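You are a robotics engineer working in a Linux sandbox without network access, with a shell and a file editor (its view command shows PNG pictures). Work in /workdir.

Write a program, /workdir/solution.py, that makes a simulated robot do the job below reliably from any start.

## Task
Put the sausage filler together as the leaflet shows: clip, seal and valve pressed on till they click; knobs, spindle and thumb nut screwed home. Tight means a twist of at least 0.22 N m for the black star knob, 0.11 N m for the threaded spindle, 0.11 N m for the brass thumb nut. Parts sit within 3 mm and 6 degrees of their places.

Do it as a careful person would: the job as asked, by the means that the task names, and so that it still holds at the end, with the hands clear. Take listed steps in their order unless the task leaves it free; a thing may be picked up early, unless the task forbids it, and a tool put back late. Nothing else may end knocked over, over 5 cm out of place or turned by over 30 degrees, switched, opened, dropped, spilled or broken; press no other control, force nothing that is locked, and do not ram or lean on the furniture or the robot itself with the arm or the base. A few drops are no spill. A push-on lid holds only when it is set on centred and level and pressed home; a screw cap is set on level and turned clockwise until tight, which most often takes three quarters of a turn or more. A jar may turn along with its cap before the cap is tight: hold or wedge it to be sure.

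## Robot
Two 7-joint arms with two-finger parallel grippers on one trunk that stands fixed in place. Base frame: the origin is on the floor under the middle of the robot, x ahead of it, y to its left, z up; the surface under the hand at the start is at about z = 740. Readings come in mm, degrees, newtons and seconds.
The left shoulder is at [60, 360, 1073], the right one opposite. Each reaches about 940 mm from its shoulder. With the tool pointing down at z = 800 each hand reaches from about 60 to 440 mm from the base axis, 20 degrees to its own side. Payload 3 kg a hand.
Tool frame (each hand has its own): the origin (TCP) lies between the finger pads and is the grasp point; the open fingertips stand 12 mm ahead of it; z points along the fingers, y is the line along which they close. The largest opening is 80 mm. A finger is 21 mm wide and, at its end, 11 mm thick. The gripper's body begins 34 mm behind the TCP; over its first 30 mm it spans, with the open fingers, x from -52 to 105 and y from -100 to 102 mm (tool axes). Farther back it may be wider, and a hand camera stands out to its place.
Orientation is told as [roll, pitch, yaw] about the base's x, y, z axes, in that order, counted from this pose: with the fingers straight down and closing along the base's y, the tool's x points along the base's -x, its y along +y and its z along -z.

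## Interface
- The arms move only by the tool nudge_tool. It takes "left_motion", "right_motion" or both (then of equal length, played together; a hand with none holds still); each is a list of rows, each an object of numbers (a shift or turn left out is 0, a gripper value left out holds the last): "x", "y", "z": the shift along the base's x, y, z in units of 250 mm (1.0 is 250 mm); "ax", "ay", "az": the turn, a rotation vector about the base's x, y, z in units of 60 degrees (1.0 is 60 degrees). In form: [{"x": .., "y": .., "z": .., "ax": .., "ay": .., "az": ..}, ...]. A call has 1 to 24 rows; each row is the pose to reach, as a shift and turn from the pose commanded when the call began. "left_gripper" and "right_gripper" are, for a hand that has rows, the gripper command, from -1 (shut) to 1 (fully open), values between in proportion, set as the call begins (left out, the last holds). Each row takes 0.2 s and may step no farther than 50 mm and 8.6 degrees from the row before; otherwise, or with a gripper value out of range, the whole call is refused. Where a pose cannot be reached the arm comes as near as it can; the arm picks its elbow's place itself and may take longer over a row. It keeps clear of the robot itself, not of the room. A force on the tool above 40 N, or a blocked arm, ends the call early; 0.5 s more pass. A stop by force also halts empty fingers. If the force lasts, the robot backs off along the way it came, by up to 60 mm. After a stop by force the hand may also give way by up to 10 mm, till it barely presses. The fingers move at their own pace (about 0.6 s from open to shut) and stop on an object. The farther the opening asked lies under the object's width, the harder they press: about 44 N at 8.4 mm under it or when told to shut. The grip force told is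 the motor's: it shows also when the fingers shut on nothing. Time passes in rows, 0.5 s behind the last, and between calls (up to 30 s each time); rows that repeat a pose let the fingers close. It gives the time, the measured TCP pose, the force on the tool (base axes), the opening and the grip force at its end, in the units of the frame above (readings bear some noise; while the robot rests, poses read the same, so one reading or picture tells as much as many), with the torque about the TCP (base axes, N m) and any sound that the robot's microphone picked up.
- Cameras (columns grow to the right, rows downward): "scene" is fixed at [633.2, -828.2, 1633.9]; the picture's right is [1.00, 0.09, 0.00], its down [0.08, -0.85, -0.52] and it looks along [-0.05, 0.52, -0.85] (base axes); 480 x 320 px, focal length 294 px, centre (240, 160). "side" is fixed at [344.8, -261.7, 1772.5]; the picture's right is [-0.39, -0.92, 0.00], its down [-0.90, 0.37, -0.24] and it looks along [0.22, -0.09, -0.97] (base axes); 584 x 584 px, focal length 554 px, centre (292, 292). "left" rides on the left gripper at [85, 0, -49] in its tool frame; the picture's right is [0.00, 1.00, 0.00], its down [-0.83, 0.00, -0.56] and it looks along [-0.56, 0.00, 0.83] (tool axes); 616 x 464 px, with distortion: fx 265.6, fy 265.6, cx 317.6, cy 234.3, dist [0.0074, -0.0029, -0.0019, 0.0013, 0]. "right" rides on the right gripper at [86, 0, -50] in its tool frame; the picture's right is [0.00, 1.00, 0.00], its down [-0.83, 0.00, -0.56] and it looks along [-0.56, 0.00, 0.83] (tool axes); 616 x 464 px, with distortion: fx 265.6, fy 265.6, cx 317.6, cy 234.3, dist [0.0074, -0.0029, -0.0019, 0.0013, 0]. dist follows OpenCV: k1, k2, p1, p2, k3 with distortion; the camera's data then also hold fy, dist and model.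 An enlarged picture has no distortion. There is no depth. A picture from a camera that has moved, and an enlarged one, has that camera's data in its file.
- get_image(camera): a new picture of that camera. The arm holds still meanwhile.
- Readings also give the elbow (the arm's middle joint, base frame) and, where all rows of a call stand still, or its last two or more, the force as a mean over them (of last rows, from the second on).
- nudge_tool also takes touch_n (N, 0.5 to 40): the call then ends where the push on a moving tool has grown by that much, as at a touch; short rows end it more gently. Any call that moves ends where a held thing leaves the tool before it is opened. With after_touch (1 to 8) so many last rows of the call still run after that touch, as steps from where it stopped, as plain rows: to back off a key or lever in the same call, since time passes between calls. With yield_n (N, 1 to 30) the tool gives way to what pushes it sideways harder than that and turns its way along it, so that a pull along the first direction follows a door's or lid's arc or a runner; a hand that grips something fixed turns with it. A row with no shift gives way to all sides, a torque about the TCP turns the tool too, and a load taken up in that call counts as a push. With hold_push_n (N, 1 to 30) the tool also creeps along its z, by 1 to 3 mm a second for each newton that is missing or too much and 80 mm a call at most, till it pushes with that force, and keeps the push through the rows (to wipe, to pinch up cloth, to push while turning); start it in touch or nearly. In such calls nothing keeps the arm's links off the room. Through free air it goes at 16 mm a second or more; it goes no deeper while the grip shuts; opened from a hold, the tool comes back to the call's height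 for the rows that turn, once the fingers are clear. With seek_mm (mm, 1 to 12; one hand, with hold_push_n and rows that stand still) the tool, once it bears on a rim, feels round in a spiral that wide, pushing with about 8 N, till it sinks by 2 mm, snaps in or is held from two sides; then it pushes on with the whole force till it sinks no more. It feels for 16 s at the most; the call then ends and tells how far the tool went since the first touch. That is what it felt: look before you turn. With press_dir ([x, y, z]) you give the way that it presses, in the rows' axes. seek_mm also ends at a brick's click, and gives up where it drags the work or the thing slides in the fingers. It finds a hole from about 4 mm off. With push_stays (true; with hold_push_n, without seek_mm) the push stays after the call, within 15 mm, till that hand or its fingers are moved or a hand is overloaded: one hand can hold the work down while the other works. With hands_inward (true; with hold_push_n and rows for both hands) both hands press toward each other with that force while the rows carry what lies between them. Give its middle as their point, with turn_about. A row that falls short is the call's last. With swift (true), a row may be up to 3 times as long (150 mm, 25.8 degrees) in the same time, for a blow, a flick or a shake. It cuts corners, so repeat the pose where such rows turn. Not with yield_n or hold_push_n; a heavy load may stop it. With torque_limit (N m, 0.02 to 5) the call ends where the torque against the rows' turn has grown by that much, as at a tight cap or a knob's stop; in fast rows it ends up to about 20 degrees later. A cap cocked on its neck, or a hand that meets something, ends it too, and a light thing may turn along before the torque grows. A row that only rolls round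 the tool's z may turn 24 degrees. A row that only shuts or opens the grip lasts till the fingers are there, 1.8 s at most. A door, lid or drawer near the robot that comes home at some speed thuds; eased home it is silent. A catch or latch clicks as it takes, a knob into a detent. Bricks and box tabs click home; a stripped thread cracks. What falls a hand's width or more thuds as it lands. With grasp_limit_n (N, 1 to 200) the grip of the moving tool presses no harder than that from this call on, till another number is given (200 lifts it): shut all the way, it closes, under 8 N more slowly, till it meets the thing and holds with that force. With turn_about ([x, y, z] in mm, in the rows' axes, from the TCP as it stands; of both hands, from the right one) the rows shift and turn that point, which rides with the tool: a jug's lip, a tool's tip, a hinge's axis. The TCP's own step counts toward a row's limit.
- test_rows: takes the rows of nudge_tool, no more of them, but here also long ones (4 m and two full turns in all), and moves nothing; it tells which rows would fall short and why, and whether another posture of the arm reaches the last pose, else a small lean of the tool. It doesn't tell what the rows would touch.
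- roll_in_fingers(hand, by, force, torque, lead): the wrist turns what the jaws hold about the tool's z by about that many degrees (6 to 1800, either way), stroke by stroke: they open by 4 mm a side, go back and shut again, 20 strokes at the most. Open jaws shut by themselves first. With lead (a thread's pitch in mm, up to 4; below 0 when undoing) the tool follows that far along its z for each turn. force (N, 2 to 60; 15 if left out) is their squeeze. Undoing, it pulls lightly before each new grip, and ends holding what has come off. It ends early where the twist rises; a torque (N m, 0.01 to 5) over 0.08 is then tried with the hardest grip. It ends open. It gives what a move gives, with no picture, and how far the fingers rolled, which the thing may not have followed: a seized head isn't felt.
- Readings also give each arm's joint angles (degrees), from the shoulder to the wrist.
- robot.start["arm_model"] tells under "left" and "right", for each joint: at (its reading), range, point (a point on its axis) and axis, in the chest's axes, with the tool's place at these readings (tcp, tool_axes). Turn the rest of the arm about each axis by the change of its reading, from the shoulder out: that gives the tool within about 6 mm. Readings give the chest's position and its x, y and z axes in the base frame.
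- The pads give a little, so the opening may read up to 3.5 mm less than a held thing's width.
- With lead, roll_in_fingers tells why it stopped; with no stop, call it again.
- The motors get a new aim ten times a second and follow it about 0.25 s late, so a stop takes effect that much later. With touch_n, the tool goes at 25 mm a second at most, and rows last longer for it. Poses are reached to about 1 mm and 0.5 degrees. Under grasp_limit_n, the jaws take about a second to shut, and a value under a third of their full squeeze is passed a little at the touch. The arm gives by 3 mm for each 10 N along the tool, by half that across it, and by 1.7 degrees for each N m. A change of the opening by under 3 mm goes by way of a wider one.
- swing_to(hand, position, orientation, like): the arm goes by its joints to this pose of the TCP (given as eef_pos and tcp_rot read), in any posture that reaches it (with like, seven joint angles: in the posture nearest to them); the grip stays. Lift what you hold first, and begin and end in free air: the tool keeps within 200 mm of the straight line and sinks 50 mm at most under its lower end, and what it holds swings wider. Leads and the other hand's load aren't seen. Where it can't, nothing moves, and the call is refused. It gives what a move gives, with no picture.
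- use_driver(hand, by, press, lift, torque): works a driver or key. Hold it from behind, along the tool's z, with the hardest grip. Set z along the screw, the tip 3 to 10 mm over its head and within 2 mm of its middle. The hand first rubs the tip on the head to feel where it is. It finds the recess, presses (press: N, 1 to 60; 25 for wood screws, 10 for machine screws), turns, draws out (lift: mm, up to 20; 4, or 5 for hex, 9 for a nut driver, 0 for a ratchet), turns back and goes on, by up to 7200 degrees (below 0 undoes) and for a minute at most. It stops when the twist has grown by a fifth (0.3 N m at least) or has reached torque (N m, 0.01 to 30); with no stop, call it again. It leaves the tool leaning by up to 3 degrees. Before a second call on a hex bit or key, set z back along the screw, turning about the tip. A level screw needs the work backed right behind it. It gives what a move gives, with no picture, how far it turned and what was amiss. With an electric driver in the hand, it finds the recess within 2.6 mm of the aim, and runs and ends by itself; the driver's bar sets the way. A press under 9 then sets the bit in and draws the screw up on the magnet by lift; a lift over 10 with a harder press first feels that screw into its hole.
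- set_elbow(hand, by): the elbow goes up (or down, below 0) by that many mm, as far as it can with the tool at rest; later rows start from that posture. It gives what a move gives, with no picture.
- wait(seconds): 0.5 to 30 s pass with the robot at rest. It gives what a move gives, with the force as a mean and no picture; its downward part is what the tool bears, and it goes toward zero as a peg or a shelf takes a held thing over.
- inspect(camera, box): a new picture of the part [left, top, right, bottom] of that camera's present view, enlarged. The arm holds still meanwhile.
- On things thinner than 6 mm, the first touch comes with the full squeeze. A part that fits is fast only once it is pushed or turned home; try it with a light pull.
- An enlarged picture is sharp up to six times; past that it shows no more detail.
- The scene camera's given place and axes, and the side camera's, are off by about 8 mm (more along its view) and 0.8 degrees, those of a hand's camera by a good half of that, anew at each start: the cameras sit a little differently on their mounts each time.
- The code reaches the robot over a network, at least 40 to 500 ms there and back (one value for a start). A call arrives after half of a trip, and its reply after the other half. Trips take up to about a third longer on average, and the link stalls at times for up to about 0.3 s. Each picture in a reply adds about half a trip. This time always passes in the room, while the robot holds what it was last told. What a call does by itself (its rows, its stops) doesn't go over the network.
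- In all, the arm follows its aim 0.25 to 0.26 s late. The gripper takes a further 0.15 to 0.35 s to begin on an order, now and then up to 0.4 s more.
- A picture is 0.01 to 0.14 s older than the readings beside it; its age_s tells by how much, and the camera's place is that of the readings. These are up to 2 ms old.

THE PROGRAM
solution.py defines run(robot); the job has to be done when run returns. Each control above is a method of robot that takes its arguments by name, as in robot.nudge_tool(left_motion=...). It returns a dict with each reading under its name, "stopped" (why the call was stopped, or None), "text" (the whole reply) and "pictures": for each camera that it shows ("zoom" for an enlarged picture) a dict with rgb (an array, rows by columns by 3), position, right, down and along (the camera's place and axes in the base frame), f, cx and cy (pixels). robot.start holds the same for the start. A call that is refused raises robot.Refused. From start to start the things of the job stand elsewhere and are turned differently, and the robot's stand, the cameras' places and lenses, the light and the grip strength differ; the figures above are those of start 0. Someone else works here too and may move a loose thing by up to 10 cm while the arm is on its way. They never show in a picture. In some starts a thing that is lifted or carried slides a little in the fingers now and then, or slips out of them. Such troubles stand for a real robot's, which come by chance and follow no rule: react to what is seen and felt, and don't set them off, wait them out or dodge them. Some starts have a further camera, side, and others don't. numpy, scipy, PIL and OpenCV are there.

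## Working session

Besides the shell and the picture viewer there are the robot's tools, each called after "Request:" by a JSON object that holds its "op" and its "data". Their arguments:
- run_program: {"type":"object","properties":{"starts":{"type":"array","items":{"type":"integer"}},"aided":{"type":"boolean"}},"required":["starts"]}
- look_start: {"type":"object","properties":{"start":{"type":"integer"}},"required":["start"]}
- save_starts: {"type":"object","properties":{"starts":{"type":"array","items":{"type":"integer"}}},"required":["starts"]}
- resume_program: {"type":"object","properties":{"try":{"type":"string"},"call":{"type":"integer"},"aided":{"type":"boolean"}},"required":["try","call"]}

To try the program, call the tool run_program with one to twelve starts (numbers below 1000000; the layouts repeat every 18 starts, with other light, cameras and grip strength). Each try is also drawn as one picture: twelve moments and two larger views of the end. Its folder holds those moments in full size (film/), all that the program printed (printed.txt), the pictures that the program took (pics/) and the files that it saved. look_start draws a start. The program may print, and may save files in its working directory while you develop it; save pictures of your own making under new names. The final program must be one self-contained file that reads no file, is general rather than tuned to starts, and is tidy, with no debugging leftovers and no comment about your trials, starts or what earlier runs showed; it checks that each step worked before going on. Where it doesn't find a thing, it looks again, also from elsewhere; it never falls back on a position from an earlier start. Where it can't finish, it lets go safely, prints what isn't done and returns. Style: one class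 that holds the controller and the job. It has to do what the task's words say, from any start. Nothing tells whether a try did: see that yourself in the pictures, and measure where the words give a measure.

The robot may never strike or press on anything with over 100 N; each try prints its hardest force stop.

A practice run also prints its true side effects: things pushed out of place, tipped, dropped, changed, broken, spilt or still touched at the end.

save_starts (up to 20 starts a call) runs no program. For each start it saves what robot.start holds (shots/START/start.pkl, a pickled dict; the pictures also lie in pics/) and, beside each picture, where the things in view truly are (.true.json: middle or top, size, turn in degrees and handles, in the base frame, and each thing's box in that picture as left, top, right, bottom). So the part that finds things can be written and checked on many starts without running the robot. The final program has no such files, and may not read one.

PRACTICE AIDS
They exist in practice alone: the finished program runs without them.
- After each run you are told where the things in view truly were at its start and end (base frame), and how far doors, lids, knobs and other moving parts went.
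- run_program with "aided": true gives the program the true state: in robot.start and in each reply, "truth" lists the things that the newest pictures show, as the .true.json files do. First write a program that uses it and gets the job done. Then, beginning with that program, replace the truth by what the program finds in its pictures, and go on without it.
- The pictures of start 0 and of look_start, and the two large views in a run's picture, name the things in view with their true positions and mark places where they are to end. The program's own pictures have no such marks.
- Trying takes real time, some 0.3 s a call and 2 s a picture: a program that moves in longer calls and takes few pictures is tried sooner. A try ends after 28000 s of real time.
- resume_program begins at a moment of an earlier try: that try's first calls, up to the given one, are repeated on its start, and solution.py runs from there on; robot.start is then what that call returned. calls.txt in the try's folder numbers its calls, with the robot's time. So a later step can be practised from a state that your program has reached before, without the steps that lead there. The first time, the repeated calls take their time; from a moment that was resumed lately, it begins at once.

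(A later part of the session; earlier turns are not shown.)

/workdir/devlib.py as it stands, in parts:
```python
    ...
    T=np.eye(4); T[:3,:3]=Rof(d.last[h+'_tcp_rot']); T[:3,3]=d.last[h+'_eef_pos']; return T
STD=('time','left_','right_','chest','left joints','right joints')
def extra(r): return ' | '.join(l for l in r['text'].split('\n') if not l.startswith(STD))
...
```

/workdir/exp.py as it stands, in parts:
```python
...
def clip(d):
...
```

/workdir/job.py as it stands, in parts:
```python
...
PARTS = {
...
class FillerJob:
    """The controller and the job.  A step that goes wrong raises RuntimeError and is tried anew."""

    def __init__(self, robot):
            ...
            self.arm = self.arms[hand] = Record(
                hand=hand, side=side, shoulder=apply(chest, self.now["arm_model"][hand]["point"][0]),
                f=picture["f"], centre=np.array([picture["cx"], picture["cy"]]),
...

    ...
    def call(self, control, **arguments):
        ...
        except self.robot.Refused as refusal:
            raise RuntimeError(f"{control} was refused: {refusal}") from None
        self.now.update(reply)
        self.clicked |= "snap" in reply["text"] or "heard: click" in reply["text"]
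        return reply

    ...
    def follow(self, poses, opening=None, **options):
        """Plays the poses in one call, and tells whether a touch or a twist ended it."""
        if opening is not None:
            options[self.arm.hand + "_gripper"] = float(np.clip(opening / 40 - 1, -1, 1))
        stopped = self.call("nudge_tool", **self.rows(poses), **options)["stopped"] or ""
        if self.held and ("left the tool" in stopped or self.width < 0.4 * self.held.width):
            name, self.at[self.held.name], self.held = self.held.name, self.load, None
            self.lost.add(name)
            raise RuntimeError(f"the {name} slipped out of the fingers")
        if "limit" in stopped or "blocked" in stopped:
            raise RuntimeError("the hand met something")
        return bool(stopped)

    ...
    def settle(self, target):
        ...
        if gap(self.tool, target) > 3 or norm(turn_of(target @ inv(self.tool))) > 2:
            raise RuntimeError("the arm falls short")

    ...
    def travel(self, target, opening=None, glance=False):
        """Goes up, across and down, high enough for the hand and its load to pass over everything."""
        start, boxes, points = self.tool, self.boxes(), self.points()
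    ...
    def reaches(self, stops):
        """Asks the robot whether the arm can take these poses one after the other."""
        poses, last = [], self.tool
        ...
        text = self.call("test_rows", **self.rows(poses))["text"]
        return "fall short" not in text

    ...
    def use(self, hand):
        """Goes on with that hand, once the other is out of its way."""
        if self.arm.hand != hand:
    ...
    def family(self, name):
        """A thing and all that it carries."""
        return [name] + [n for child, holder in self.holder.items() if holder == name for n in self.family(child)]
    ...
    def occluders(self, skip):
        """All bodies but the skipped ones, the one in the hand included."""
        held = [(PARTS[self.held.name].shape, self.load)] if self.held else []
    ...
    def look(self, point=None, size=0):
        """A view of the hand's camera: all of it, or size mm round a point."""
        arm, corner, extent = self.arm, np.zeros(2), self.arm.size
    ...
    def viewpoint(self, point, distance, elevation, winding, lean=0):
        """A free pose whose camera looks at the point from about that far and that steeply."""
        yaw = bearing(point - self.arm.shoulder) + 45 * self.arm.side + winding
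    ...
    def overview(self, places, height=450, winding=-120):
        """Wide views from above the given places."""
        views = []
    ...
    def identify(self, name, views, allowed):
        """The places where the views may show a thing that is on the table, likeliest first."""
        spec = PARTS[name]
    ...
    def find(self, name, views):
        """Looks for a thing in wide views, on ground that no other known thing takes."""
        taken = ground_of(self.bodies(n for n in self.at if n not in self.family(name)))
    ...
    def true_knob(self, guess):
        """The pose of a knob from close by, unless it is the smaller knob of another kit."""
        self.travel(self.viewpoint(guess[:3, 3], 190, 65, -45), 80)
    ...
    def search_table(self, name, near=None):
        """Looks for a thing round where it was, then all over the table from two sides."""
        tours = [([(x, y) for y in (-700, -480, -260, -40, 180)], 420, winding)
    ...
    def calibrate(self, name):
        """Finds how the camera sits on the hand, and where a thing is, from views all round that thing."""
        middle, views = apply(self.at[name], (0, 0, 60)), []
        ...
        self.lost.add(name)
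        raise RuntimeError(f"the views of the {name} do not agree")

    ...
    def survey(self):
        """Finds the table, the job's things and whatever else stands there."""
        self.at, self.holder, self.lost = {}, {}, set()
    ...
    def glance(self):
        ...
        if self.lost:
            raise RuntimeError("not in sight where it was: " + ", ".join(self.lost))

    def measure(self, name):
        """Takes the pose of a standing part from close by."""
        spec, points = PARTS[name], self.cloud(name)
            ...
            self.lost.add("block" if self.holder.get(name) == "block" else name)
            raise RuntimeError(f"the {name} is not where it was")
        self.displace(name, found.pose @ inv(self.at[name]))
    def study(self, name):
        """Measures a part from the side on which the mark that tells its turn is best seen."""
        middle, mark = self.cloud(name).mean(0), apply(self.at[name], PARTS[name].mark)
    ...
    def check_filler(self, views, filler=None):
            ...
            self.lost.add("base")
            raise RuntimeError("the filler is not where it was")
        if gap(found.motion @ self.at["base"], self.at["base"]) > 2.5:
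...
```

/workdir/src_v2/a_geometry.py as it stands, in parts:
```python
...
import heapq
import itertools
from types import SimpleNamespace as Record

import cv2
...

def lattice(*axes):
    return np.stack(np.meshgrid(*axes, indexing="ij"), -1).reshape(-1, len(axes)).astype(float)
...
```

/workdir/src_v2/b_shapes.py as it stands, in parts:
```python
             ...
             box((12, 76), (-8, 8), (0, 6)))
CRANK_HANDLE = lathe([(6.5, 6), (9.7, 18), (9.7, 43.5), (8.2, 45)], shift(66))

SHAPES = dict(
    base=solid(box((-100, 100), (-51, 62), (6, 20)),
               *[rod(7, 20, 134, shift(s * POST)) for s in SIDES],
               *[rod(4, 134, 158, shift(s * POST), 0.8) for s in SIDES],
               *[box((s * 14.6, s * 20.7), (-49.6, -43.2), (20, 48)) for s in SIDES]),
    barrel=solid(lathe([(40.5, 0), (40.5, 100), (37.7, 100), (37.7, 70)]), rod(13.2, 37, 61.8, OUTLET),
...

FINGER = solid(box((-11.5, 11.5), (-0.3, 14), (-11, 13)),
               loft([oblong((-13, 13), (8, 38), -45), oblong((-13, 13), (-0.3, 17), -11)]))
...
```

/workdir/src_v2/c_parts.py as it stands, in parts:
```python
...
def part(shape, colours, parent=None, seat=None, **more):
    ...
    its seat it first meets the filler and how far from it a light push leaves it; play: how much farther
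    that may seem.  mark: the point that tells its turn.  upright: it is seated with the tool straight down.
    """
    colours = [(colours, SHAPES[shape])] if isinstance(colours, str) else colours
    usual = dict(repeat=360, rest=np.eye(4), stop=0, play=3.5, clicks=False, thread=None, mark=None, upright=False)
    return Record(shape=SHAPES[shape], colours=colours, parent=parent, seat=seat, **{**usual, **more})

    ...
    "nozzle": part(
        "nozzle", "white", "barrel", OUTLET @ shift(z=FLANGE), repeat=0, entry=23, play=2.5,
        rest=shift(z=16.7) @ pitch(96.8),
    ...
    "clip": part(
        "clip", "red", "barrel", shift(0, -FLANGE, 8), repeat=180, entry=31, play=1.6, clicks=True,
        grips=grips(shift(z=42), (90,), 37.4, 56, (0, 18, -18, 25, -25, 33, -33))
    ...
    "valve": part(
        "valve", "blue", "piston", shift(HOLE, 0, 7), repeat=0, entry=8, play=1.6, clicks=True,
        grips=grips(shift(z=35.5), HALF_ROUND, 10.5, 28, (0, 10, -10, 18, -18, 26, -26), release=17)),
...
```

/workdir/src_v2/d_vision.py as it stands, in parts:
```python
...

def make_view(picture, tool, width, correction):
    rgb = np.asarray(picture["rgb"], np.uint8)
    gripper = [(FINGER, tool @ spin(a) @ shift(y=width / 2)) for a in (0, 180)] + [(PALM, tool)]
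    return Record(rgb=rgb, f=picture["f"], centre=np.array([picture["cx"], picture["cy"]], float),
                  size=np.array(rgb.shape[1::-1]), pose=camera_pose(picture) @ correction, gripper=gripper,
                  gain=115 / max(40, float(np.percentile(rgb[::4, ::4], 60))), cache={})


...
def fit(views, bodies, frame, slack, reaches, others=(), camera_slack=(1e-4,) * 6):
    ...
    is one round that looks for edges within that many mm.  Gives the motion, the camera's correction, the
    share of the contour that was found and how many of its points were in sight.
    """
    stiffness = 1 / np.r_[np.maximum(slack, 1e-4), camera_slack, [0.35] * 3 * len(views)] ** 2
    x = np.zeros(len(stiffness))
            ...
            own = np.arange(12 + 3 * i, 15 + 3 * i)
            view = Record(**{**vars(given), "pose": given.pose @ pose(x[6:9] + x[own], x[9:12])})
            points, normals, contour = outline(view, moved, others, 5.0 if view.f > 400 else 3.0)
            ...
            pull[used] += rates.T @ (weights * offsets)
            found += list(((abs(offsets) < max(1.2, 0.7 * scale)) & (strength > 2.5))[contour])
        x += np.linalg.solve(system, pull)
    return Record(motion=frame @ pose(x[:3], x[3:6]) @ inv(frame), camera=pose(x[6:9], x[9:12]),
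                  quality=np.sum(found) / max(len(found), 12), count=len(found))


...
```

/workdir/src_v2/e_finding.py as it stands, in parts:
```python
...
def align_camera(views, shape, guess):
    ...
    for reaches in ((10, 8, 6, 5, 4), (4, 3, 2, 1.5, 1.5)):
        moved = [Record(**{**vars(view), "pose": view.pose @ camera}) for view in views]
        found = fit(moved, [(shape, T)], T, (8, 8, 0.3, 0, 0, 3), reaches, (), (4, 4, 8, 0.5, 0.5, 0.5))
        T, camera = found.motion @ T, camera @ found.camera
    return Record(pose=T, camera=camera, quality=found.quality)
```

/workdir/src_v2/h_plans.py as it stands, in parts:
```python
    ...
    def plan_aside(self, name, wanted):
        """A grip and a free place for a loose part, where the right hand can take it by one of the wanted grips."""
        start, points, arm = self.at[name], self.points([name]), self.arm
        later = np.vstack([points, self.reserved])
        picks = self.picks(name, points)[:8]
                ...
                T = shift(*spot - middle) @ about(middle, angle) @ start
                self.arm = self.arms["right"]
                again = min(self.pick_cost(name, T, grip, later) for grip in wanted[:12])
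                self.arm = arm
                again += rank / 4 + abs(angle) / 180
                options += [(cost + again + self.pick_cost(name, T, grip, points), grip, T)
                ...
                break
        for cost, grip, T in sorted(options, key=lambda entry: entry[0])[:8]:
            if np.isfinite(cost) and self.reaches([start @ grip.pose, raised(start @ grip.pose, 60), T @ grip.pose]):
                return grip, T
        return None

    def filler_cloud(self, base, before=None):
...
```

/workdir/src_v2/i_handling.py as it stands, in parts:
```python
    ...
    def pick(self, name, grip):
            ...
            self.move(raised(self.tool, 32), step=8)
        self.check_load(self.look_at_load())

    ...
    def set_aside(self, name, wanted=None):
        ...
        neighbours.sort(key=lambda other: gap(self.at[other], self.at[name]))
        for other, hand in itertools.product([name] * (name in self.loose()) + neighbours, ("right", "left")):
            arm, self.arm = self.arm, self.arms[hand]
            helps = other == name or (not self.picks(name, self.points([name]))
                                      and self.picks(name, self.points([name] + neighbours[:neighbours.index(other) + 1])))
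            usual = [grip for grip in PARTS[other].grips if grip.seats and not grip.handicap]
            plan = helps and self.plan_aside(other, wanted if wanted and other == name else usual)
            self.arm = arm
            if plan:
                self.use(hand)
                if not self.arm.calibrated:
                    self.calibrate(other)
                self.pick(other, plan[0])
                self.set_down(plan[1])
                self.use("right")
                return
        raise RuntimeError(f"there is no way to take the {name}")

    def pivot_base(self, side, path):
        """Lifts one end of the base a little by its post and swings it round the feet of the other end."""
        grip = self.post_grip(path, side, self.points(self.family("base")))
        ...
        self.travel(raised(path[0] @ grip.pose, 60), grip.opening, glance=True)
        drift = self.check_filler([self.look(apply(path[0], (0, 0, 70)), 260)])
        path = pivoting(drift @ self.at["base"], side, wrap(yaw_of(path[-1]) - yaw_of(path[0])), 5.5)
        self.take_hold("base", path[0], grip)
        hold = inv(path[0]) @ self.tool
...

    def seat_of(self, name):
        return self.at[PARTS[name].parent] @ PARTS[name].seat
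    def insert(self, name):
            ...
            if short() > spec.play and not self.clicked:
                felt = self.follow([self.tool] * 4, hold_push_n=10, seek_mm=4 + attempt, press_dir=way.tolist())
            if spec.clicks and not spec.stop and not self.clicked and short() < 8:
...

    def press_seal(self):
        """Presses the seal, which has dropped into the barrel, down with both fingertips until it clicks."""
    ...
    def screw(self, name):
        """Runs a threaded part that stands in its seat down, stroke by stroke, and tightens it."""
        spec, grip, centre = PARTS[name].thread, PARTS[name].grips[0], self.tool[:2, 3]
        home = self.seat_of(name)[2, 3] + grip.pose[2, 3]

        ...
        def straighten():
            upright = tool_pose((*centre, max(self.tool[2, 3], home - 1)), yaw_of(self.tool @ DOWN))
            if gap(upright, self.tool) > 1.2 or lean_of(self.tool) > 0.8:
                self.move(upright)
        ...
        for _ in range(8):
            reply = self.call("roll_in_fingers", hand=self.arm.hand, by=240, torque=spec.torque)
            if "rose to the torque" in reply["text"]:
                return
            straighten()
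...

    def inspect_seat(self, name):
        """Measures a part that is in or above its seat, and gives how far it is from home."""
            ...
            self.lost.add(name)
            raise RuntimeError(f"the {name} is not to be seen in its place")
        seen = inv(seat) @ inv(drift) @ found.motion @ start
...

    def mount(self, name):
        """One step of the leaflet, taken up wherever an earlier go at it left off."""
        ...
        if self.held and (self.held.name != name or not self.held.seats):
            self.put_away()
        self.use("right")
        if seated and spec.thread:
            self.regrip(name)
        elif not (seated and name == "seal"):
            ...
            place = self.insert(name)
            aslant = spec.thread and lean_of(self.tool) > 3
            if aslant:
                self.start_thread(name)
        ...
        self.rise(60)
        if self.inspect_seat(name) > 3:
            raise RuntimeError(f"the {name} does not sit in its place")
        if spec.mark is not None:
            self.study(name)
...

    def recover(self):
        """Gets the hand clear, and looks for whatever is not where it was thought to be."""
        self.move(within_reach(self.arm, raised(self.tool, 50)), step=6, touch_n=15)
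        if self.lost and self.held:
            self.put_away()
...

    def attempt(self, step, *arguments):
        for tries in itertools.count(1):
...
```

```bash
cd /workdir && ls && cat data.py t_base.py sec.sh last.sh sol_full.py dry.py mont.py
```

```text
__pycache__
a.txt
b.txt
build.sh
corr.pkl
data.py
dev.py
devlib.py
dims.py
dry.py
dump.py
exp.py
h.png
handov.py
job.py
last.sh
lay.py
lay0.pkl
lay1.pkl
lay10.pkl
lay11.pkl
lay12.pkl
lay13.pkl
lay14.pkl
lay15.pkl
lay16.pkl
lay17.pkl
lay2.pkl
lay3.pkl
lay4.pkl
lay5.pkl
lay6.pkl
lay7.pkl
lay8.pkl
lay9.pkl
m.png
m1.png
m2.png
m3.png
m4.png
map.py
mk.py
mk2.py
mont.py
ov
pics
runs
sec.sh
shots
sol_full.py
sol_survey.py
solution.py
src
src_v1
src_v2
start0
t1.py
t2.py
t3.py
t4.py
t5.py
t6.py
t7.py
t_base.py
t_cal.py
t_cal2.py
t_grip.py
t_he.py
t_pad.py
t_rep.py
tune.py
vis.py
import pickle,glob,numpy as np,cv2
from job import *
from PIL import Image
np.set_printoptions(precision=2,suppress=True,linewidth=170)
STARTS=[216,218,221,222,224,228,230,232]
def load(s,pat):
    out=[]
    for f in sorted(glob.glob(f'/workdir/runs/025_start{s}/{pat}.pkl')):
        p=pickle.load(open(f,'rb'))
        if 'tool' not in p: q=pickle.load(open(f.replace('calz','cal'),'rb')); p['tool'],p['width']=q['tool'],q['width']
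        out.append(p)
    return out
def views(s,pat,corr=np.eye(4)): return [make_view(p,p['tool'],p['width'],corr) for p in load(s,pat)]
KEY={'green filler base':'base','filled steel barrel':'barrel','white nozzle':'nozzle','red nozzle clip':'clip','white piston':'piston','orange seal ring':'seal','blue air valve':'valve','green bridge bar':'bridge','black star knob':'knob','threaded spindle':'spindle','crank':'crank','brass thumb nut':'nut','spindle block':'block'}
OFF=dict(base=(0,-5.5,-79),barrel=(0,13,-50),nozzle=(0,0,-28.5),clip=(0,0,-24),piston=(0,0,-20),seal=(0,0,-4.5),valve=(0,0,-15),bridge=(0,0,-7),knob=(0,0,-13),spindle=(0,0,-58.75),crank=(-32,0,-22.5),nut=(0,0,-11),block=(0,0,-17))
def true_poses(things):
    out={}
    for t in things:
        if t['name'] not in KEY: continue
        k=KEY[t['name']]; T=shift(*t['centre'])@spin(t['yaw'])@pitch(-t['tilt'] if k=='nozzle' else 0)@shift(*OFF[k])
        if k!='nozzle' and abs(T[2,3]-740)<1.1: T[2,3]=740
        if k=='knob': k='knob 1' if 'knob 1' not in out or gap(out['knob 1'],T)<8 else 'knob 2'
        out[k]=T
    return out
def truth(s): return true_poses([t for p in load(s,'[wc][ia][dl]*') for t in p.get('truth') or []])
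def draw(v,bodies,others=(),img=None,zoom=1):
    img=cv2.resize(v.rgb,None,fx=zoom,fy=zoom,interpolation=cv2.INTER_CUBIC) if img is None else img
    if not bodies: return img
    P,n,c=outline(v,bodies,others,4/zoom)
    for (a,b),cc in zip(project(v,P)*zoom,c): cv2.circle(img,(int((a-.5)*16),int((b-.5)*16)),12,(255,0,255) if cc else (0,255,255),-1,cv2.LINE_AA,4)
    return img
def sheet(ims,cols,scale=1,out='/workdir/m.png'):
    ims=[cv2.resize(np.dstack([i]*3) if i.ndim==2 else i,None,fx=scale,fy=scale,interpolation=cv2.INTER_AREA) for i in ims]
    h=max(i.shape[0] for i in ims); w=max(i.shape[1] for i in ims); W=np.zeros((h*-(-len(ims)//cols),w*cols,3),np.uint8)
    for k,i in enumerate(ims): W[k//cols*h:k//cols*h+i.shape[0],k%cols*w:k%cols*w+i.shape[1]]=i
    Image.fromarray(W).save(out)
def body(n,T): return SHAPES[n.split()[0]],T
def err(T,U): D=inv(U)@T; return np.r_[T[:3,3]-U[:3,3],turn_of(D)]
def run_views(d,arm,corr=np.eye(4),width=80):
    import json
    out=[]
    for f in sorted(glob.glob(f'{d}/pics/*zoom.png')):
        p=json.load(open(f[:-3]+'json')); p['rgb']=np.array(Image.open(f).convert('RGB'))
        out.append(make_view(p,camera_pose(p)@inv(arm.mount),width,corr)); out[-1].file=f
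    return out
from tune import *
def make(X=100,Y0=51,Y1=62,c=1.5,z0=6,rp=7,zs=134,zt=158,rs=4,b=.8,ri=41.5,ro=46,zr=28):
    plate=loft([oblong((-X+i,X-i),(-Y0+i,Y1-i),z) for i,z in ((c,z0),(0,z0+c),(0,20-c),(c,20))])
    a=np.radians(span(-55,235,12))
    ring=loft([[(r*np.cos(t),r*np.sin(t),z) for r,z in ((ri,19),(ri,zr),(ro,zr),(ro,19))] for t in a])
    return solid(plate,ring,*[rod(rp,20,zs,shift(s*POST)) for s in SIDES],*[rod(rs,zs,zt,shift(s*POST),b) for s in SIDES],*[box((s*14.6,s*20.7),(-49.6,-43.2),(20,48)) for s in SIDES])
if __name__=='__main__':
    cases=[]
    for d in sorted(glob.glob('runs/029_start*'))[::2]:
        st=pickle.load(open(glob.glob(d+'/state_*survey.pkl')[0],'rb')); arm=st['arms']['right']
        for v in [v for v in run_views(d,arm,arm.correction) if v.f>300][:5]:
            T=st['at']['base']; T=fit([v],[(make(),T)],T,(3,3,3,1,1,1),(4,3,2,1.5)).motion@T
            cases.append(Record(v=v,T=T,others=()))
    p=tune(make,dict(c=1.5,ri=41.5,ro=46,zr=28,X=100,Y0=51,Y1=62,z0=6,rp=7,zs=134,zt=158,rs=4,b=.8),cases,steps=(.6,.3,.15))
    sheet([draw(c.v,[(make(**p),c.T)],zoom=1.6)[:,80:900] for c in cases[-4:-2]],2,1)
# sec.sh RUN_DIR_SUFFIX FROM TO [lines]: one section of a log, compact
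d=$(ls -d runs/*_start$1 | tail -1); echo "--- $d"
grep -v "grip change" $d/log.txt | awk "/===== $2/{p=1} /===== $3/{p=0} p" | sed 's/stopped in row//; s/nudge_tool//; s/the right tool went since the first touch//; s/  */ /g; s/hold_push_n/push/; s/tilt 0.0\/0$//' | cut -c1-${5:-150} | head -${4:-40}
# prints the log of the newest run of a start
d=$(ls -d runs/*_start$1 | tail -1); echo $d; cat $d/log.txt $d/printed.txt | cut -c1-${2:-220}
import os
os.environ['OMP_NUM_THREADS']=os.environ['OPENBLAS_NUM_THREADS']='1'
import sys; sys.path.insert(0,'/workdir')
from dev import *
def run(robot):
    j=Dev(robot)
    try: j.run()
    except Exception: traceback.print_exc(file=sys.stdout); j.dump_clean('fail')
    j.say('real',time.time()-j.t0,'cpu',time.process_time())
import sys,time
from dev import *
class Dry(Dev):
    def say(s,*a): s.log.append(' '.join(map(str,a)))
    def reaches(s,stops): return True
    def study(s,n): pass
    def park(s): pass
    def calibrate(s,n): pass
    def pick(s,n,g):
        T=s.at[n]@g.pose; c=s.pick_cost(n,s.at[n],g,s.points([n]))
        if lean_of(T)>20 or c>5 or g.handicap or s.arm.hand=='left': s.say(f'{n}({"LEFT "*(s.arm.hand=="left")}w{g.width} l{lean_of(T):.0f} c{c:.0f})')
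        s.held=Record(name=n,grip=g.pose,release=g.release); del s.at[n]; s.holder.pop(n,0)
    def set_down(s,T): s.say('ASIDE',s.held.name); s.at[s.held.name]=T; s.held=None
    def pivot_base(s,side,path): s.say('PIVOT',round(wrap(yaw_of(path[-1])-yaw_of(path[0])))); s.displace('base',path[-1]@inv(s.at['base']))
    def mount(s,n):
        sp=PARTS[n]
        if n in('barrel','nozzle','clip'): s.make_room()
        s.fetch(n); turn,c=s.best_turn(n,s.held.grip,s.held.release-5,s.points(),{})
        s.at[n]=s.at[sp.parent]@sp.seat@spin(0 if sp.thread else turn); s.holder[n]=sp.parent; s.held=None
def dry(f,prep=None):
    j=Dry(None,f); j.log=[]; t=time.time()
    if prep: prep(j)
    try:
        for n in STEPS: j.mount(n)
    except RuntimeError as e: j.say('FAILED',e)
    print(f,f'{time.time()-t:.0f}s',' '.join(j.log),flush=True); return j
if __name__=='__main__':
    for a in sys.argv[1:]: dry(f'lay{a}.pkl' if a.isdigit() else a)
import sys
from PIL import Image, ImageDraw
def mont(files,cols,out='m.png',scale=1,rot=0):
    ims=[Image.open(f).convert('RGB').rotate(rot) for f in files]
    ims=[i.resize((int(i.width*scale),int(i.height*scale)),Image.LANCZOS) for i in ims]
    w=max(i.width for i in ims);h=max(i.height for i in ims)
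    W=Image.new('RGB',(w*cols,h*((len(ims)+cols-1)//cols)))
    for k,i in enumerate(ims):
        ImageDraw.Draw(i).text((3,3),files[k].split('/')[-1],fill=(255,255,0))
        W.paste(i,((k%cols)*w,(k//cols)*h))
    W.save(out)
if __name__=='__main__':
    mont(sys.argv[4:],int(sys.argv[1]),scale=float(sys.argv[2]),rot=int(sys.argv[3]))
```

View /workdir/start0/pics/000_side.png

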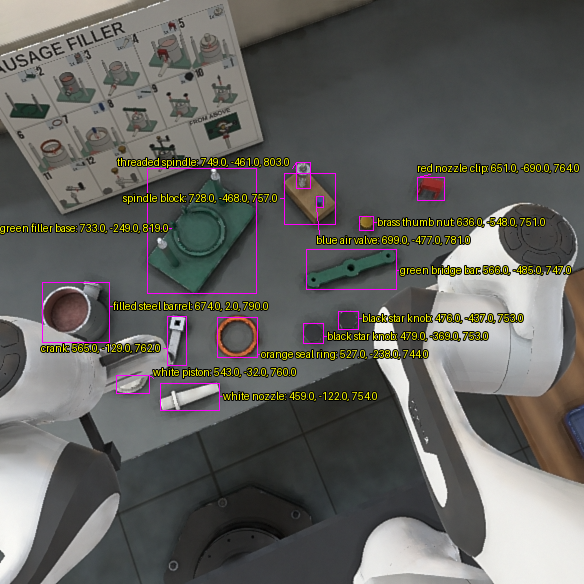

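```bash
cd /workdir && python - <<'EOF'
import re
def sub(path, old, new, count=1):
    s=open(path).read(); assert old in s, (path, old[:60]); open(path,'w').write(s.replace(old,new,count))
A,B,C,D,E='src/a_geometry.py','src/b_shapes.py','src/c_parts.py','src/d_vision.py','src/e_finding.py'
sub(A,'import itertools\n','import itertools\nfrom contextlib import contextmanager\n')
sub(A,'''def lattice(*axes):''','''def angle_between(A, B):
    return norm(turn_of(A @ inv(B)))


def lattice(*axes):''')
sub(B,'''CRANK_HANDLE = lathe([(6.5, 6), (9.7, 18), (9.7, 43.5), (8.2, 45)], shift(66))
''','''CRANK_HANDLE = lathe([(6.5, 6), (9.7, 18), (9.7, 43.5), (8.2, 45)], shift(66))
PLATE = loft([oblong((cut - 100, 100 - cut), (cut - 51, 62 - cut), z)
              for cut, z in ((1.6, 6.5), (0, 8.1), (0, 18.4), (1.6, 20))])
RING = loft([apply(spin(angle), [(41.7, 0, 19), (41.7, 0, 28), (48.2, 0, 28), (48.2, 0, 19)])
             for angle in span(-55, 235, 12)])
''')
sub(B,'''    base=solid(box((-100, 100), (-51, 62), (6, 20)),
               *[rod(7, 20, 134, shift(s * POST)) for s in SIDES],
               *[rod(4, 134, 158, shift(s * POST), 0.8) for s in SIDES],
''','''    base=solid(PLATE, RING, *[rod(6.9, 20, 134.3, shift(s * POST)) for s in SIDES],
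               *[rod(3.9, 134.3, 157.8, shift(s * POST), 0.7) for s in SIDES],
''')
s=open(B).read(); s=s[:s.index('FINGER = solid')]+'''FINGER = solid(box((-10, 10), (-0.3, 16.5), (-7, 12)),
               loft([oblong((-12, 12), ys, z) for ys, z in (((8, 38), -45), ((17, 30), -25), ((7, 17.5), -7))]))
PALM = solid(loft([oblong((-half, half), (-104, 104), z) for half, z in ((34, -100), (34, -52), (22, -35))]),
             rod(55, -260, -100))
CAMERA = (85.5, 0, -49.5)  # its place in the tool's frame
'''; open(B,'w').write(s)
sub(C,'''    that may seem.  mark: the point that tells its turn.  upright: it is seated with the tool straight down.
''','''    that may seem; press: the push in N that takes it home from there.  mark: the point that tells its turn.
    upright: it is seated with the tool straight down.
''')
sub(C,'''    usual = dict(repeat=360, rest=np.eye(4), stop=0, play=3.5, clicks=False, thread=None, mark=None, upright=False)
''','''    usual = dict(repeat=360, rest=np.eye(4), stop=0, play=3.5, press=0, clicks=False, thread=None, mark=None,
                 upright=False)
''')
sub(C,'repeat=0, entry=23, play=2.5,','repeat=0, entry=23, play=2, press=7,')
sub(C,'entry=31, play=1.6, clicks=True,','entry=31, play=0.8, press=20, clicks=True,')
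sub(C,'entry=8, play=1.6, clicks=True,','entry=8, play=0.8, press=20, clicks=True,')
sub(D,'''def make_view(picture, tool, width, correction):
    rgb = np.asarray(picture["rgb"], np.uint8)
    gripper = [(FINGER, tool @ spin(a) @ shift(y=width / 2)) for a in (0, 180)] + [(PALM, tool)]
    return Record(rgb=rgb, f=picture["f"], centre=np.array([picture["cx"], picture["cy"]], float),
                  size=np.array(rgb.shape[1::-1]), pose=camera_pose(picture) @ correction, gripper=gripper,
                  gain=115 / max(40, float(np.percentile(rgb[::4, ::4], 60))), cache={})
''','''def make_view(picture, camera, gripper):
    rgb = np.asarray(picture["rgb"], np.uint8)
    return Record(rgb=rgb, f=picture["f"], centre=np.array([picture["cx"], picture["cy"]], float),
                  size=np.array(rgb.shape[1::-1]), pose=camera, gripper=gripper,
                  gain=115 / max(40, float(np.percentile(rgb[::4, ::4], 60))), cache={})


def seen_from(view, camera):
    return Record(**{**vars(view), "pose": camera})
''')
sub(D,'''    share of the contour that was found and how many of its points were in sight.
''','''    share of the contour that each view bears out, on average, and how many of its points were in sight.
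''')
sub(D,'[0.35] * 3 * len(views)]','[0.25] * 3 * len(views)]')
sub(D,'''view = Record(**{**vars(given), "pose": given.pose @ pose(x[6:9] + x[own], x[9:12])})''','''view = seen_from(given, given.pose @ pose(x[6:9] + x[own], x[9:12]))''')
sub(D,'''            found += list(((abs(offsets) < max(1.2, 0.7 * scale)) & (strength > 2.5))[contour])
        x += np.linalg.solve(system, pull)
    return Record(motion=frame @ pose(x[:3], x[3:6]) @ inv(frame), camera=pose(x[6:9], x[9:12]),
                  quality=np.sum(found) / max(len(found), 12), count=len(found))
''','''            found.append(((abs(offsets) < max(1.2, 0.7 * scale)) & (strength > 2.5))[contour])
        x += np.linalg.solve(system, pull)
    says = [min(len(hits), 40) for hits in found]
    quality = sum(say * hits.mean() for say, hits in zip(says, found) if say) / max(sum(says), 12)
    return Record(motion=frame @ pose(x[:3], x[3:6]) @ inv(frame), camera=pose(x[6:9], x[9:12]),
                  quality=quality, count=sum(map(len, found)))
''')
sub(E,'''        moved = [Record(**{**vars(view), "pose": view.pose @ camera}) for view in views]
        found = fit(moved, [(shape, T)], T, (8, 8, 0.3, 0, 0, 3), reaches, (), (4, 4, 8, 0.5, 0.5, 0.5))
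''','''        moved = [seen_from(view, view.pose @ camera) for view in views]
        found = fit(moved, [(shape, T)], T, (8, 8, 0, 0, 0, 3), reaches, (), (4, 4, 8, 0.5, 0.5, 0.5))
''')
EOF
d=$(ls -d runs/029_start4); head -c 1500 $d/calls.txt; echo; python - <<'EOF'
import pickle
p=pickle.load(open('/workdir/shots/0/start.pkl','rb'))
print(p.keys()); print(p['text'][:600])
EOF
```

```text
dict_keys(['stopped', 'text', 'time', 'left_eef_pos', 'left_tcp_rot', 'left_contact_force', 'left_torque', 'left_width', 'left_finger_force', 'left_joint angles', 'left_elbow', 'right_eef_pos', 'right_tcp_rot', 'right_contact_force', 'right_torque', 'right_width', 'right_finger_force', 'right_joint angles', 'right_elbow', 'chest position', 'chest axes', 'pictures'])
time: 0.0
left_eef_pos: [481.3, -63.5, 1048.4]
left_tcp_rot: [0.0, 0.0, 0.1]
left_contact_force: [-0.7, -0.4, 1.1]
left_torque: [-0.02, -0.02, -0.01]
left_width: 80.0
left_finger_force: 0.1
left_joint angles: [40.2, 9.5, 5.2, 109.9, -1.0, 60.6, 45.8]
left_elbow: [159.7, 267.2, 1372.8]
right_eef_pos: [410.7, -531.1, 1012.2]
right_tcp_rot: [0.0, 0.1, 0.0]
right_contact_force: [-0.1, 0.4, -0.5]
right_torque: [0.01, 0.02, 0.01]
right_width: 79.9
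right_finger_force: 0.0
right_joint angles: [-28.1, -23.1, 2.0, 152.1, 1.1, 51.0, -27.0]
right_elbow: [20.7, -333.0, 1393.4]
chest position: [-0.5, -0.6, ls: cannot access 'runs/029_start4': No such file or directory
head: cannot open '/calls.txt' for reading: No such file or directory
```

```bash
cd /workdir && ls runs | tail -16 | tr '\n' ' '; d=$(ls -d runs/029_* | head -1); sed -n '60,64p' $d/calls.txt | cut -c1-260; du -sh runs; df -h /workdir | tail -1
```

```text
028_start3 028_start7 028_start9 029_start0 029_start1 029_start12 029_start14 029_start15 029_start16 029_start17 029_start2 029_start5 029_start6 029_start8 029_start9 030_start12 60 130.3 s nudge_tool
61 130.5 s inspect
62 131.6 s test_rows
63 132.6 s nudge_tool
64 137.1 s nudge_tool
1.4G	runs
/dev/vda        252G  3.0G   79G   4% /
```

```bash
cd /workdir && cat >> src/d_vision.py <<'EOF'


def refit(views, shape, expected, poses, shifts, frame, slack, others):
    """Fits a shape where it is expected; if that is poor, also at the best of the poses with the shifts."""
    def fitted(T):
        found = fit(views, [(shape, T)], frame, slack, (4, 3, 2, 1.2, 1, 1), others)
        return Record(pose=found.motion @ T, quality=found.quality)

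    near = fitted(expected)
    if near.quality > 0.8:
        return near
    far = fitted(search(views, shape, poses, shifts, 1.5, others)[0])
    return far if far.quality > near.quality + 0.12 else near
EOF
cat > src/g_job.py <<'EOF'


# ------------------------------------------------------------------------------------------------ job

READING_NOISE = 0.36 * np.eye(3)  # the covariance of a reading of the tool's place


class FillerJob:
    """The controller and the job.  A step that goes wrong raises RuntimeError and is tried anew."""

    def __init__(self, robot):
        self.robot, self.now = robot, dict(robot.start)
        chest = shift(*self.now["chest position"])
        chest[:3, :3] = np.transpose(self.now["chest axes"])
        self.arms = {}
        for hand, side in (("left", -1), ("right", 1)):
            picture = self.now["pictures"][hand]
            arm = self.arm = self.arms[hand] = Record(
                hand=hand, side=side, shoulder=apply(chest, self.now["arm_model"][hand]["point"][0]),
                f=picture["f"], centre=np.array([picture["cx"], picture["cy"]]),
                size=np.array(np.shape(picture["rgb"])[1::-1]), doubt=READING_NOISE, calibrated=False)
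            arm.tool = self.reading
            arm.mount = inv(arm.tool) @ camera_pose(picture)
            arm.mount[:3, 3] = CAMERA
        self.table = 740.0                      # as the task tells, unless it is felt elsewhere
        self.top = None                         # the map's cells that are on the table
        self.strangers = np.zeros((0, 3))       # points on things that are not the job's
        self.at = {}                            # where the job's things are, apart from the one in the hand
        self.holder = {}                        # what each part sits in or on, if not the table
        self.held = None                        # the part in the hand, and the tool's pose in its frame
        self.lost = set()                       # parts that must be looked for before the work goes on
        self.reserved = np.zeros((0, 3))        # points of the room that the filler is going to need
        self.watching = False                   # whether the left hand is out to look on from the side
        self.clicked = False
        self.done = []

    # ------------------------------------------------------------------------------------------ moving

    @property
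    def reading(self):
        T = shift(*self.now[self.arm.hand + "_eef_pos"])
        T[:3, :3] = Rotation.from_euler("xyz", self.now[self.arm.hand + "_tcp_rot"], degrees=True).as_matrix()
        return T @ DOWN

    @property
    def tool(self):
        return self.arm.tool

    @property
    def width(self):
        return self.now[self.arm.hand + "_width"]

    @property
    def force(self):
        return np.array(self.now[self.arm.hand + "_contact_force"])

    @contextmanager
    def acting(self, hand):
        """Lets that hand act for a while; the other holds still with whatever it has."""
        arm, held = self.arm, self.held
        self.arm, self.held = self.arms[hand], None
        try:
            yield
        finally:
            self.arm, self.held = arm, held

    def call(self, control, **arguments):
        try:
            reply = getattr(self.robot, control)(**arguments)
        except self.robot.Refused as refusal:
            raise RuntimeError(f"{control} was refused: {refusal}") from None
        self.now.update(reply)
        self.clicked |= "snap" in reply["text"] or "heard: click" in reply["text"]
        return reply

    def track(self, aim, doubt):
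        """Weighs the noisy reading of the tool's place against where it was sent, with that covariance added."""
        tool, doubt = self.reading, self.arm.doubt + doubt
        miss = (tool - aim)[:3, 3]
        if miss @ inv(doubt + READING_NOISE) @ miss > 15:
            doubt = doubt + 25 * np.eye(3)
        gain = doubt @ inv(doubt + READING_NOISE)
        tool[:3, 3] = aim[:3, 3] + gain @ miss
        self.arm.tool, self.arm.doubt = tool, doubt - gain @ doubt

    def rows(self, poses):
        back, rows, last = inv(self.tool), [], np.zeros(3)
        for T in poses:
            turn = turn_of(T @ back)
            last = turn * (1 - 360 / norm(turn)) if norm(turn - last) > 200 else turn
            numbers = np.r_[(T - self.tool)[:3, 3] / 250, last / 60]
            rows.append(dict(zip(("x", "y", "z", "ax", "ay", "az"), map(float, numbers))))
        return {self.arm.hand + "_motion": rows}

    def follow(self, poses, opening=None, **options):
        """Plays the poses in one call, and tells whether a touch or a twist ended it."""
        if opening is not None:
            options[self.arm.hand + "_gripper"] = float(np.clip(opening / 40 - 1, -1, 1))
        reading, force, way = self.reading, self.force, (poses[-1] - self.tool)[:3, 3]
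        stopped = self.call("nudge_tool", **self.rows(poses), **options)["stopped"] or ""
        if gap(reading, self.reading) > 0.25 or norm(way) > 0.25:
            slips = (0.14, norm(way) / 200, angle_between(poses[-1], self.tool) / 150,
                     0.3 * max(0, norm(self.force - force) - 2.5))
            self.track(poses[-1], np.sum(np.square(slips)) * np.eye(3) + bool(stopped) * np.outer(way, way))
        else:
            self.arm.tool = shift(*(poses[-1] - self.reading)[:3, 3]) @ self.reading
        if self.held and ("left the tool" in stopped or self.width < 0.4 * self.held.width):
            name, self.at[self.held.name], self.held = self.held.name, self.load, None
            self.lost.add(name)
            raise RuntimeError(f"the {name} slipped out of the fingers")
        if "limit" in stopped or "blocked" in stopped:
            raise RuntimeError("the hand met something")
        return bool(stopped)

    def move(self, target, step=20, far=False, **options):
        for _ in range(6):
            path = crossing(self.arm, self.tool, target, step) if far else route(self.tool, target, step)
            stopped = self.follow(path[:24], **options)
            if stopped or len(path) <= 24:
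                break
        return stopped

    def settle(self, target):
        """Goes to a pose, and again until the readings agree with it."""
        for _ in range(4):
            if gap(self.tool, target) < 0.35 and angle_between(self.tool, target) < 0.3:
                break
            self.move(target, step=8)
        if gap(self.tool, target) > 3 or angle_between(self.tool, target) > 2:
            raise RuntimeError("the arm falls short")

    def set_jaws(self, opening, **options):
        self.follow([self.tool] * 2, opening, **options)
        for _ in range(4):
            if abs(self.width - opening) < 2 or (not opening and self.now[self.arm.hand + "_finger_force"] > 8):
                break
            self.follow([self.tool])

    def rise(self, height):
        self.move(raised(self.tool, height), step=12)

    def travel(self, target, opening=None, glance=False):
        """Goes up, across and down, high enough for the hand and its load to pass over everything."""
        start, boxes, points = self.tool, self.boxes(), self.points()
        height = max(start[2, 3], target[2, 3], self.table + (0 if self.held else 195))
        for height in np.arange(height, height + 300, 15):
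            ends = [within_reach(self.arm, raised(T, height - T[2, 3])) for T in (start, target)]
            if all(min(clearance(self.arm, T, boxes, points)) > 22 for T in crossing(self.arm, *ends, 25)):
                break
        if gap(start, ends[0]) > 4:
            self.move(ends[0])
        self.move(ends[1], step=28 if self.held else 36, far=True, opening=opening)
        if glance:
            self.glance()
        if gap(self.tool, target) > 4:
            self.move(target, step=14)

    def reaches(self, stops):
        """Asks the robot whether the arm can take these poses one after the other."""
        poses, last = [], self.tool
        for T in stops:
            poses += crossing(self.arm, last, T, 300)[12::13] + [T]
            last = T
        text = self.call("test_rows", **self.rows(poses))["text"]
        return "fall short" not in text

    def park(self):
        place = self.arm.shoulder + (190, -340 * self.arm.side, 60)
        self.travel(tool_pose(place, bearing(place - self.arm.shoulder) + 30 * self.arm.side), 80)

    def use(self, hand):
        """Goes on with that hand, once the other is out of its way."""
        if self.arm.hand != hand:
            self.park()
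            self.arm = self.arms[hand]

    # ------------------------------------------------------------------------------------ what is where

    @property
    def load(self):
        return self.tool @ inv(self.held.grip)

    def family(self, name):
        """A thing and all that it carries."""
        return [name] + [n for child, holder in self.holder.items() if holder == name for n in self.family(child)]

    def bodies(self, names):
        return [(PARTS[name].shape, self.at[name]) for name in names]

    def occluders(self, skip):
        """All bodies but the skipped ones, the one in the hand included."""
        held = [(PARTS[self.held.name].shape, self.load)] if self.held else []
        return self.bodies(name for name in self.at if name not in skip) + held

    def gripper(self, hand):
        tool, half = self.arms[hand].tool, self.now[hand + "_width"] / 2
        return [(PALM, tool)] + [(FINGER, tool @ spin(a) @ shift(y=half)) for a in (0, 180)]

    def cloud(self, name):
        return apply(self.at[name], PARTS[name].shape.cloud)

    def points(self, skip=()):
        return np.vstack([self.strangers] + [self.cloud(name) for name in self.at if name not in skip])

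    def boxes(self):
        if not self.held:
            return hand_boxes(80)
        return hand_boxes(self.width, apply(inv(self.held.grip), PARTS[self.held.name].shape.cloud))

    def loose(self):
        return [name for name in STEPS if name in self.at and name not in self.holder]

    def seat_of(self, name):
        return self.at[PARTS[name].parent] @ PARTS[name].seat

    def displace(self, name, motion):
        for member in self.family(name):
            self.at[member] = motion @ self.at[member]

    def whole(self, names):
        """The shape of several things as one, in the frame of the first."""
        if len(names) == 1:
            return PARTS[names[0]].shape
        return solid(*[(apply(inv(self.at[names[0]]) @ T, shape.vertices), shape.faces)
                       for shape, T in self.bodies(names)])

    # ----------------------------------------------------------------------------------------- looking

    def look(self, point=None, size=0):
        """A view of the hand's camera: all of it, or size mm round a point."""
        arm, camera, corner, extent = self.arm, self.tool @ self.arm.mount, np.zeros(2), self.arm.size
        if point is not None:
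            seen = apply(inv(camera), point)
            extent = arm.size * np.clip(size * arm.f / max(seen[2], 20) / arm.size[1], 0.17, 1)
            corner = np.clip(to_pixels(arm, seen) - extent / 2, 0, arm.size - extent)
        reply = self.call("inspect", camera=arm.hand, box=[int(v) for v in (*corner, *corner + extent)])
        return make_view(reply["pictures"]["zoom"], camera, self.gripper("left") + self.gripper("right"))

    def look_at(self, name, T):
        points = apply(T, PARTS[name].shape.cloud)
        return self.look((points.min(0) + points.max(0)) / 2, 1.05 * norm(np.ptp(points, axis=0)) + 25)

    def viewpoint(self, point, distance, elevation, winding, lean=0):
        """A free pose whose camera looks at the point from about that far and that steeply."""
        yaw = bearing(point - self.arm.shoulder) + 45 * self.arm.side + winding
        tool = tool_pose((0, 0, 0), yaw, lean)
        camera = point + apply(spin(yaw) @ pitch(elevation), (-distance, 0, 0))
        tool = shift(*camera - (tool @ self.arm.mount)[:3, 3]) @ tool
        boxes, points = self.boxes(), self.points()
        for _ in range(30):
            tool = within_reach(self.arm, tool)
            if min(*clearance(self.arm, tool, boxes, points), *headroom(tool, self.table)) > 28:
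                break
            tool = raised(tool, 12)
        return tool

    def overview(self, places, height=450, winding=-120):
        """Wide views from above the given places."""
        views = []
        for x, y in places:
            self.travel(self.viewpoint(np.array([x, y, self.table]), height, 90, winding, 24), 80)
            views.append(self.look())
        return views

    def identify(self, name, views, allowed):
        """The places where the views may show a thing that is on the table, likeliest first."""
        spec = PARTS[name]
        patches = [(colour, shape, spec.rest) for colour, shape in spec.colours]
        if self.holder.get("valve") == name == "block":
            patches.append(("blue", SHAPES["valve"], IN_BLOCK["valve"]))
        shape, found = self.whole(self.family(name)), []
        swing = 180 if tilt_of(spec.rest) > 10 else spec.repeat / 2
        seen = sightings(views, patches, self.table, allowed, 5 if "knob" in name else 3)
        for score, T in seen:
            if score > max(0.7, seen[0][0] - 0.22):
                near = [n for n in self.at if n not in self.family(name) and gap(self.at[n], T) < 250]
                located = locate(views, shape, T @ spec.rest, 16, swing, self.bodies(near))
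                if located.quality > 0.4:
                    found.append((score + located.quality, located.pose))
        return [T for _, T in sorted(found, key=lambda pair: -pair[0])]

    def find(self, name, views):
        """Looks for a thing in wide views, on ground that no other known thing takes."""
        taken = ground_of(self.bodies(n for n in self.at if n not in self.family(name)))
        found = self.identify(name, views, self.top & (cv2.dilate(taken, disc(4)) == 0))
        if "knob" in name:
            found = sorted(found, key=lambda T: gap(T, self.at.get(name, self.at["block"])))
            found = (T for T in map(self.true_knob, found) if T is not None)
        for T in found:
            if name in self.at:
                self.displace(name, T @ inv(self.at[name]))
            self.at[name] = T
            return True
        return False

    def true_knob(self, guess):
        """The pose of a knob from close by, unless it is the smaller knob of another kit."""
        self.travel(self.viewpoint(guess[:3, 3], 190, 65, -45), 80)
        view = self.look(guess[:3, 3] + 15 * UP, 75)
        ours, theirs = (locate([view], shape, guess, 8, 30) for shape in (SHAPES["knob"], LOOK_ALIKE))
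        return ours.pose if ours.quality > max(0.45, theirs.quality) else None

    def search_table(self, name, near=None):
        """Looks for a thing round where it was, then all over the table from two sides."""
        tours = [([(x, y) for y in (-700, -480, -260, -40, 180)], 420, winding)
                 for x, winding in ((480, -100), (700, -60))]
        if near is not None:
            tours.insert(0, ([near[:2] + offset for offset in ((-50, -90), (-50, 90), (40, 0))], 330, -100))
        for tour in tours:
            if self.find(name, self.overview(*tour)):
                return
        raise RuntimeError(f"the {name} is not to be seen")

    def calibrate(self, name):
        """Finds how the camera sits on the hand, and where a thing is, from views all round that thing."""
        middle, mount, views = apply(self.at[name], (0, 0, 60)), self.arm.mount, []
        for winding, lean, elevation in ((-125, 0, 62), (-45, 0, 62), (45, 25, 75), (130, 25, 85), (130, -10, 55)):
            self.travel(self.viewpoint(middle, 270, elevation, winding * self.arm.side, lean), 80)
            views.append(self.look(middle, 230))
        for attempt in range(4):
            found = align_camera(views, self.whole(self.family(name)), self.at[name])
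            self.displace(name, found.pose @ inv(self.at[name]))
            mount, views = mount @ found.camera, [seen_from(view, view.pose @ found.camera) for view in views]
            if attempt and found.quality > 0.6:
                self.arm.mount, self.arm.calibrated = mount, True
                return
        self.lost.add(name)
        raise RuntimeError(f"the views of the {name} do not agree")

    def feel_table(self):
        """Checks the table's height with a light touch of the fingertips where it is bare."""
        place = self.free_spots(35, self.at["base"][:3, 3] - (200, 200, 0))[0]
        tool = tool_pose(place, bearing(place - self.arm.shoulder))
        self.travel(raised(tool, 60), 40)
        self.move(raised(tool, 24), step=5, touch_n=6)
        touched = self.move(raised(tool, 2), step=1, touch_n=3)
        height = self.tool[2, 3] - 12
        self.rise(40)
        if touched and 2.2 < abs(height - self.table) < 12:
            for name in self.at:
                self.at[name] = raised(self.at[name], height - self.table)
            self.table = height

    def survey(self):
        """Finds the table, the job's things and whatever else stands there."""
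        self.at, self.holder, self.lost = {}, {}, set()
        views, mount = self.overview([(590, y) for y in (-640, -440, -240, -40, 160)]), self.arm.mount
        self.top = table_top(views, self.table)
        if not self.find("base", views):
            self.search_table("base")
        self.strangers = strangers(views, self.bodies(["base"]), self.table, self.top)
        self.feel_table()
        self.calibrate("base")
        views = [seen_from(view, view.pose @ inv(mount) @ self.arm.mount) for view in views]
        self.top = table_top(views, self.table)
        self.at["block"] = np.eye(4)
        for name, seat in IN_BLOCK.items():
            self.at[name], self.holder[name] = seat, "block"
        for name in ("block", "barrel", "piston", "seal", "bridge", "nozzle", "crank", "clip", "nut",
                     "knob 1", "knob 2"):
            if not self.find(name, views):
                self.search_table(name)
        self.strangers = strangers(views, self.bodies(self.at), self.table, self.top)

    def glance(self):
        """Checks that the things in sight are still where they were, and looks closer at those in doubt."""
        def missing(name, view):
            family = self.family(name)
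            found = fit([view], self.bodies(family), self.at[name], (2, 2, 0, 0, 0, 1), (4, 3, 2),
                        self.occluders(family))
            return found.count > 20 and found.quality < 0.33

        view = self.look()
        for name in [n for n in self.at if n not in self.holder]:
            if (in_sight([view], self.cloud(name).mean(0)) and gap(self.at[name], view.pose) < 450
                    and missing(name, view) and missing(name, self.look_at(name, self.at[name]))):
                self.lost.add(name)
        if self.lost:
            raise RuntimeError("not in sight where it was: " + ", ".join(self.lost))

    def measure(self, name):
        """Takes the pose of a standing part from close by."""
        spec, T = PARTS[name], self.at[name]
        swing = 12 if spec.repeat or tilt_of(T) > 10 else 0
        found = locate([self.look_at(name, T)], spec.shape, T, 8, swing, self.occluders([name]))
        if found.quality < 0.42:
            self.lost.add("block" if self.holder.get(name) == "block" else name)
            raise RuntimeError(f"the {name} is not where it was")
        self.displace(name, found.pose @ inv(T))

    def study(self, name):
        """Measures a part from the side on which the mark that tells its turn is best seen."""
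        middle, mark = self.cloud(name).mean(0), apply(self.at[name], PARTS[name].mark)
        views = [self.viewpoint(middle, 210, 62, winding) for winding in range(-130, 131, 26)]
        self.travel(min(views, key=lambda T: norm(((T @ self.arm.mount)[:3, 3] - mark) * (1, 1, 0.5))), 80)
        self.measure(name)

    # ---------------------------------------------------------------------------- measuring for a fit

    def post_observer(self, name, T):
        """Sets the left hand where its camera has the best side view of a part at T and of its seat."""
        shape, seat, others = PARTS[name].shape, self.seat_of(name), self.occluders([name])[:len(self.at)]
        point, gripper = apply((T + seat) / 2, shape.cloud.mean(0)), self.gripper("right")
        right = np.array([self.tool[:3, 3], *wrist_of(self.arm, self.tool), self.now["right_elbow"]])

        def merit(tool):
            arm, distance = self.arm, norm((tool @ self.arm.mount)[:3, 3] - point)
            view = Record(f=arm.f, centre=arm.centre, size=arm.size, pose=tool @ arm.mount, gripper=gripper)
            sight = sum(outline(view, [(shape, U)], others, 2 * arm.f / distance)[2].sum() for U in (T, seat))
            apart = norm(np.array([tool[:3, 3], *wrist_of(arm, tool)])[:, None] - right, axis=2).min()
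            return (np.log(sight + 1) - distance / 1000 - 0.6 * (tool[2, 3] - point[2]) / distance
                    - strain(arm, tool) / 20 - max(0, 290 - apart) / 100)

        with self.acting("left"):
            tools = [self.viewpoint(point, distance, elevation, winding, elevation - 50)
                     for distance in (320, 400) for elevation in (17, 27) for winding in range(-30, 121, 15)]
            for tool in sorted(tools, key=merit, reverse=True)[:8]:
                if self.reaches([raised(tool, 60), tool]):
                    self.watching = True
                    self.travel(tool, 80)
                    return

    def dismiss_observer(self):
        if self.watching:
            with self.acting("left"):
                self.park()
            self.watching = False

    def observe(self, name, T):
        """Side views of a part at T by the left hand's camera, which is lined up with the filler; maybe none."""
        if not self.watching:
            self.post_observer(name, T)
        if not self.watching:
            return []
        filler = [other for other in self.family("base") if other != name]
        base, others = self.at["base"], self.occluders(filler)
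        with self.acting("left"):
            views = [self.look_at(name, T), self.look(apply(base, (0, 0, 85)), 250)]
        shifts = lattice(span(-13, 13, 1.3), span(-13, 13, 1.3), [0]) @ views[0].pose[:3, :3].T
        seen, _ = search(views[1:], self.whole(filler), [base], shifts, 1.3, others)
        views = [seen_from(view, base @ inv(seen) @ view.pose) for view in views]
        found = fit(views, self.bodies(filler), base, (0,) * 6, (3, 2, 1.2, 1), others, (3, 3, 3, 0.3, 0.3, 0.3))
        return [seen_from(view, view.pose @ found.camera) for view in views if found.quality > 0.4]

    def check_filler(self, views, skip=None):
        """Takes the filler's pose anew from these views."""
        filler = [name for name in self.family("base") if name != skip]
        found = fit(views, self.bodies(filler), self.at["base"], (1.5, 1.5, 0, 0, 0, 0.6), (5, 3, 2, 1.2, 1),
                    self.occluders(filler))
        if found.quality < 0.33:
            self.lost.add("base")
            raise RuntimeError("the filler is not where it was")
        self.displace("base", found.motion)

    def check_load(self, views):
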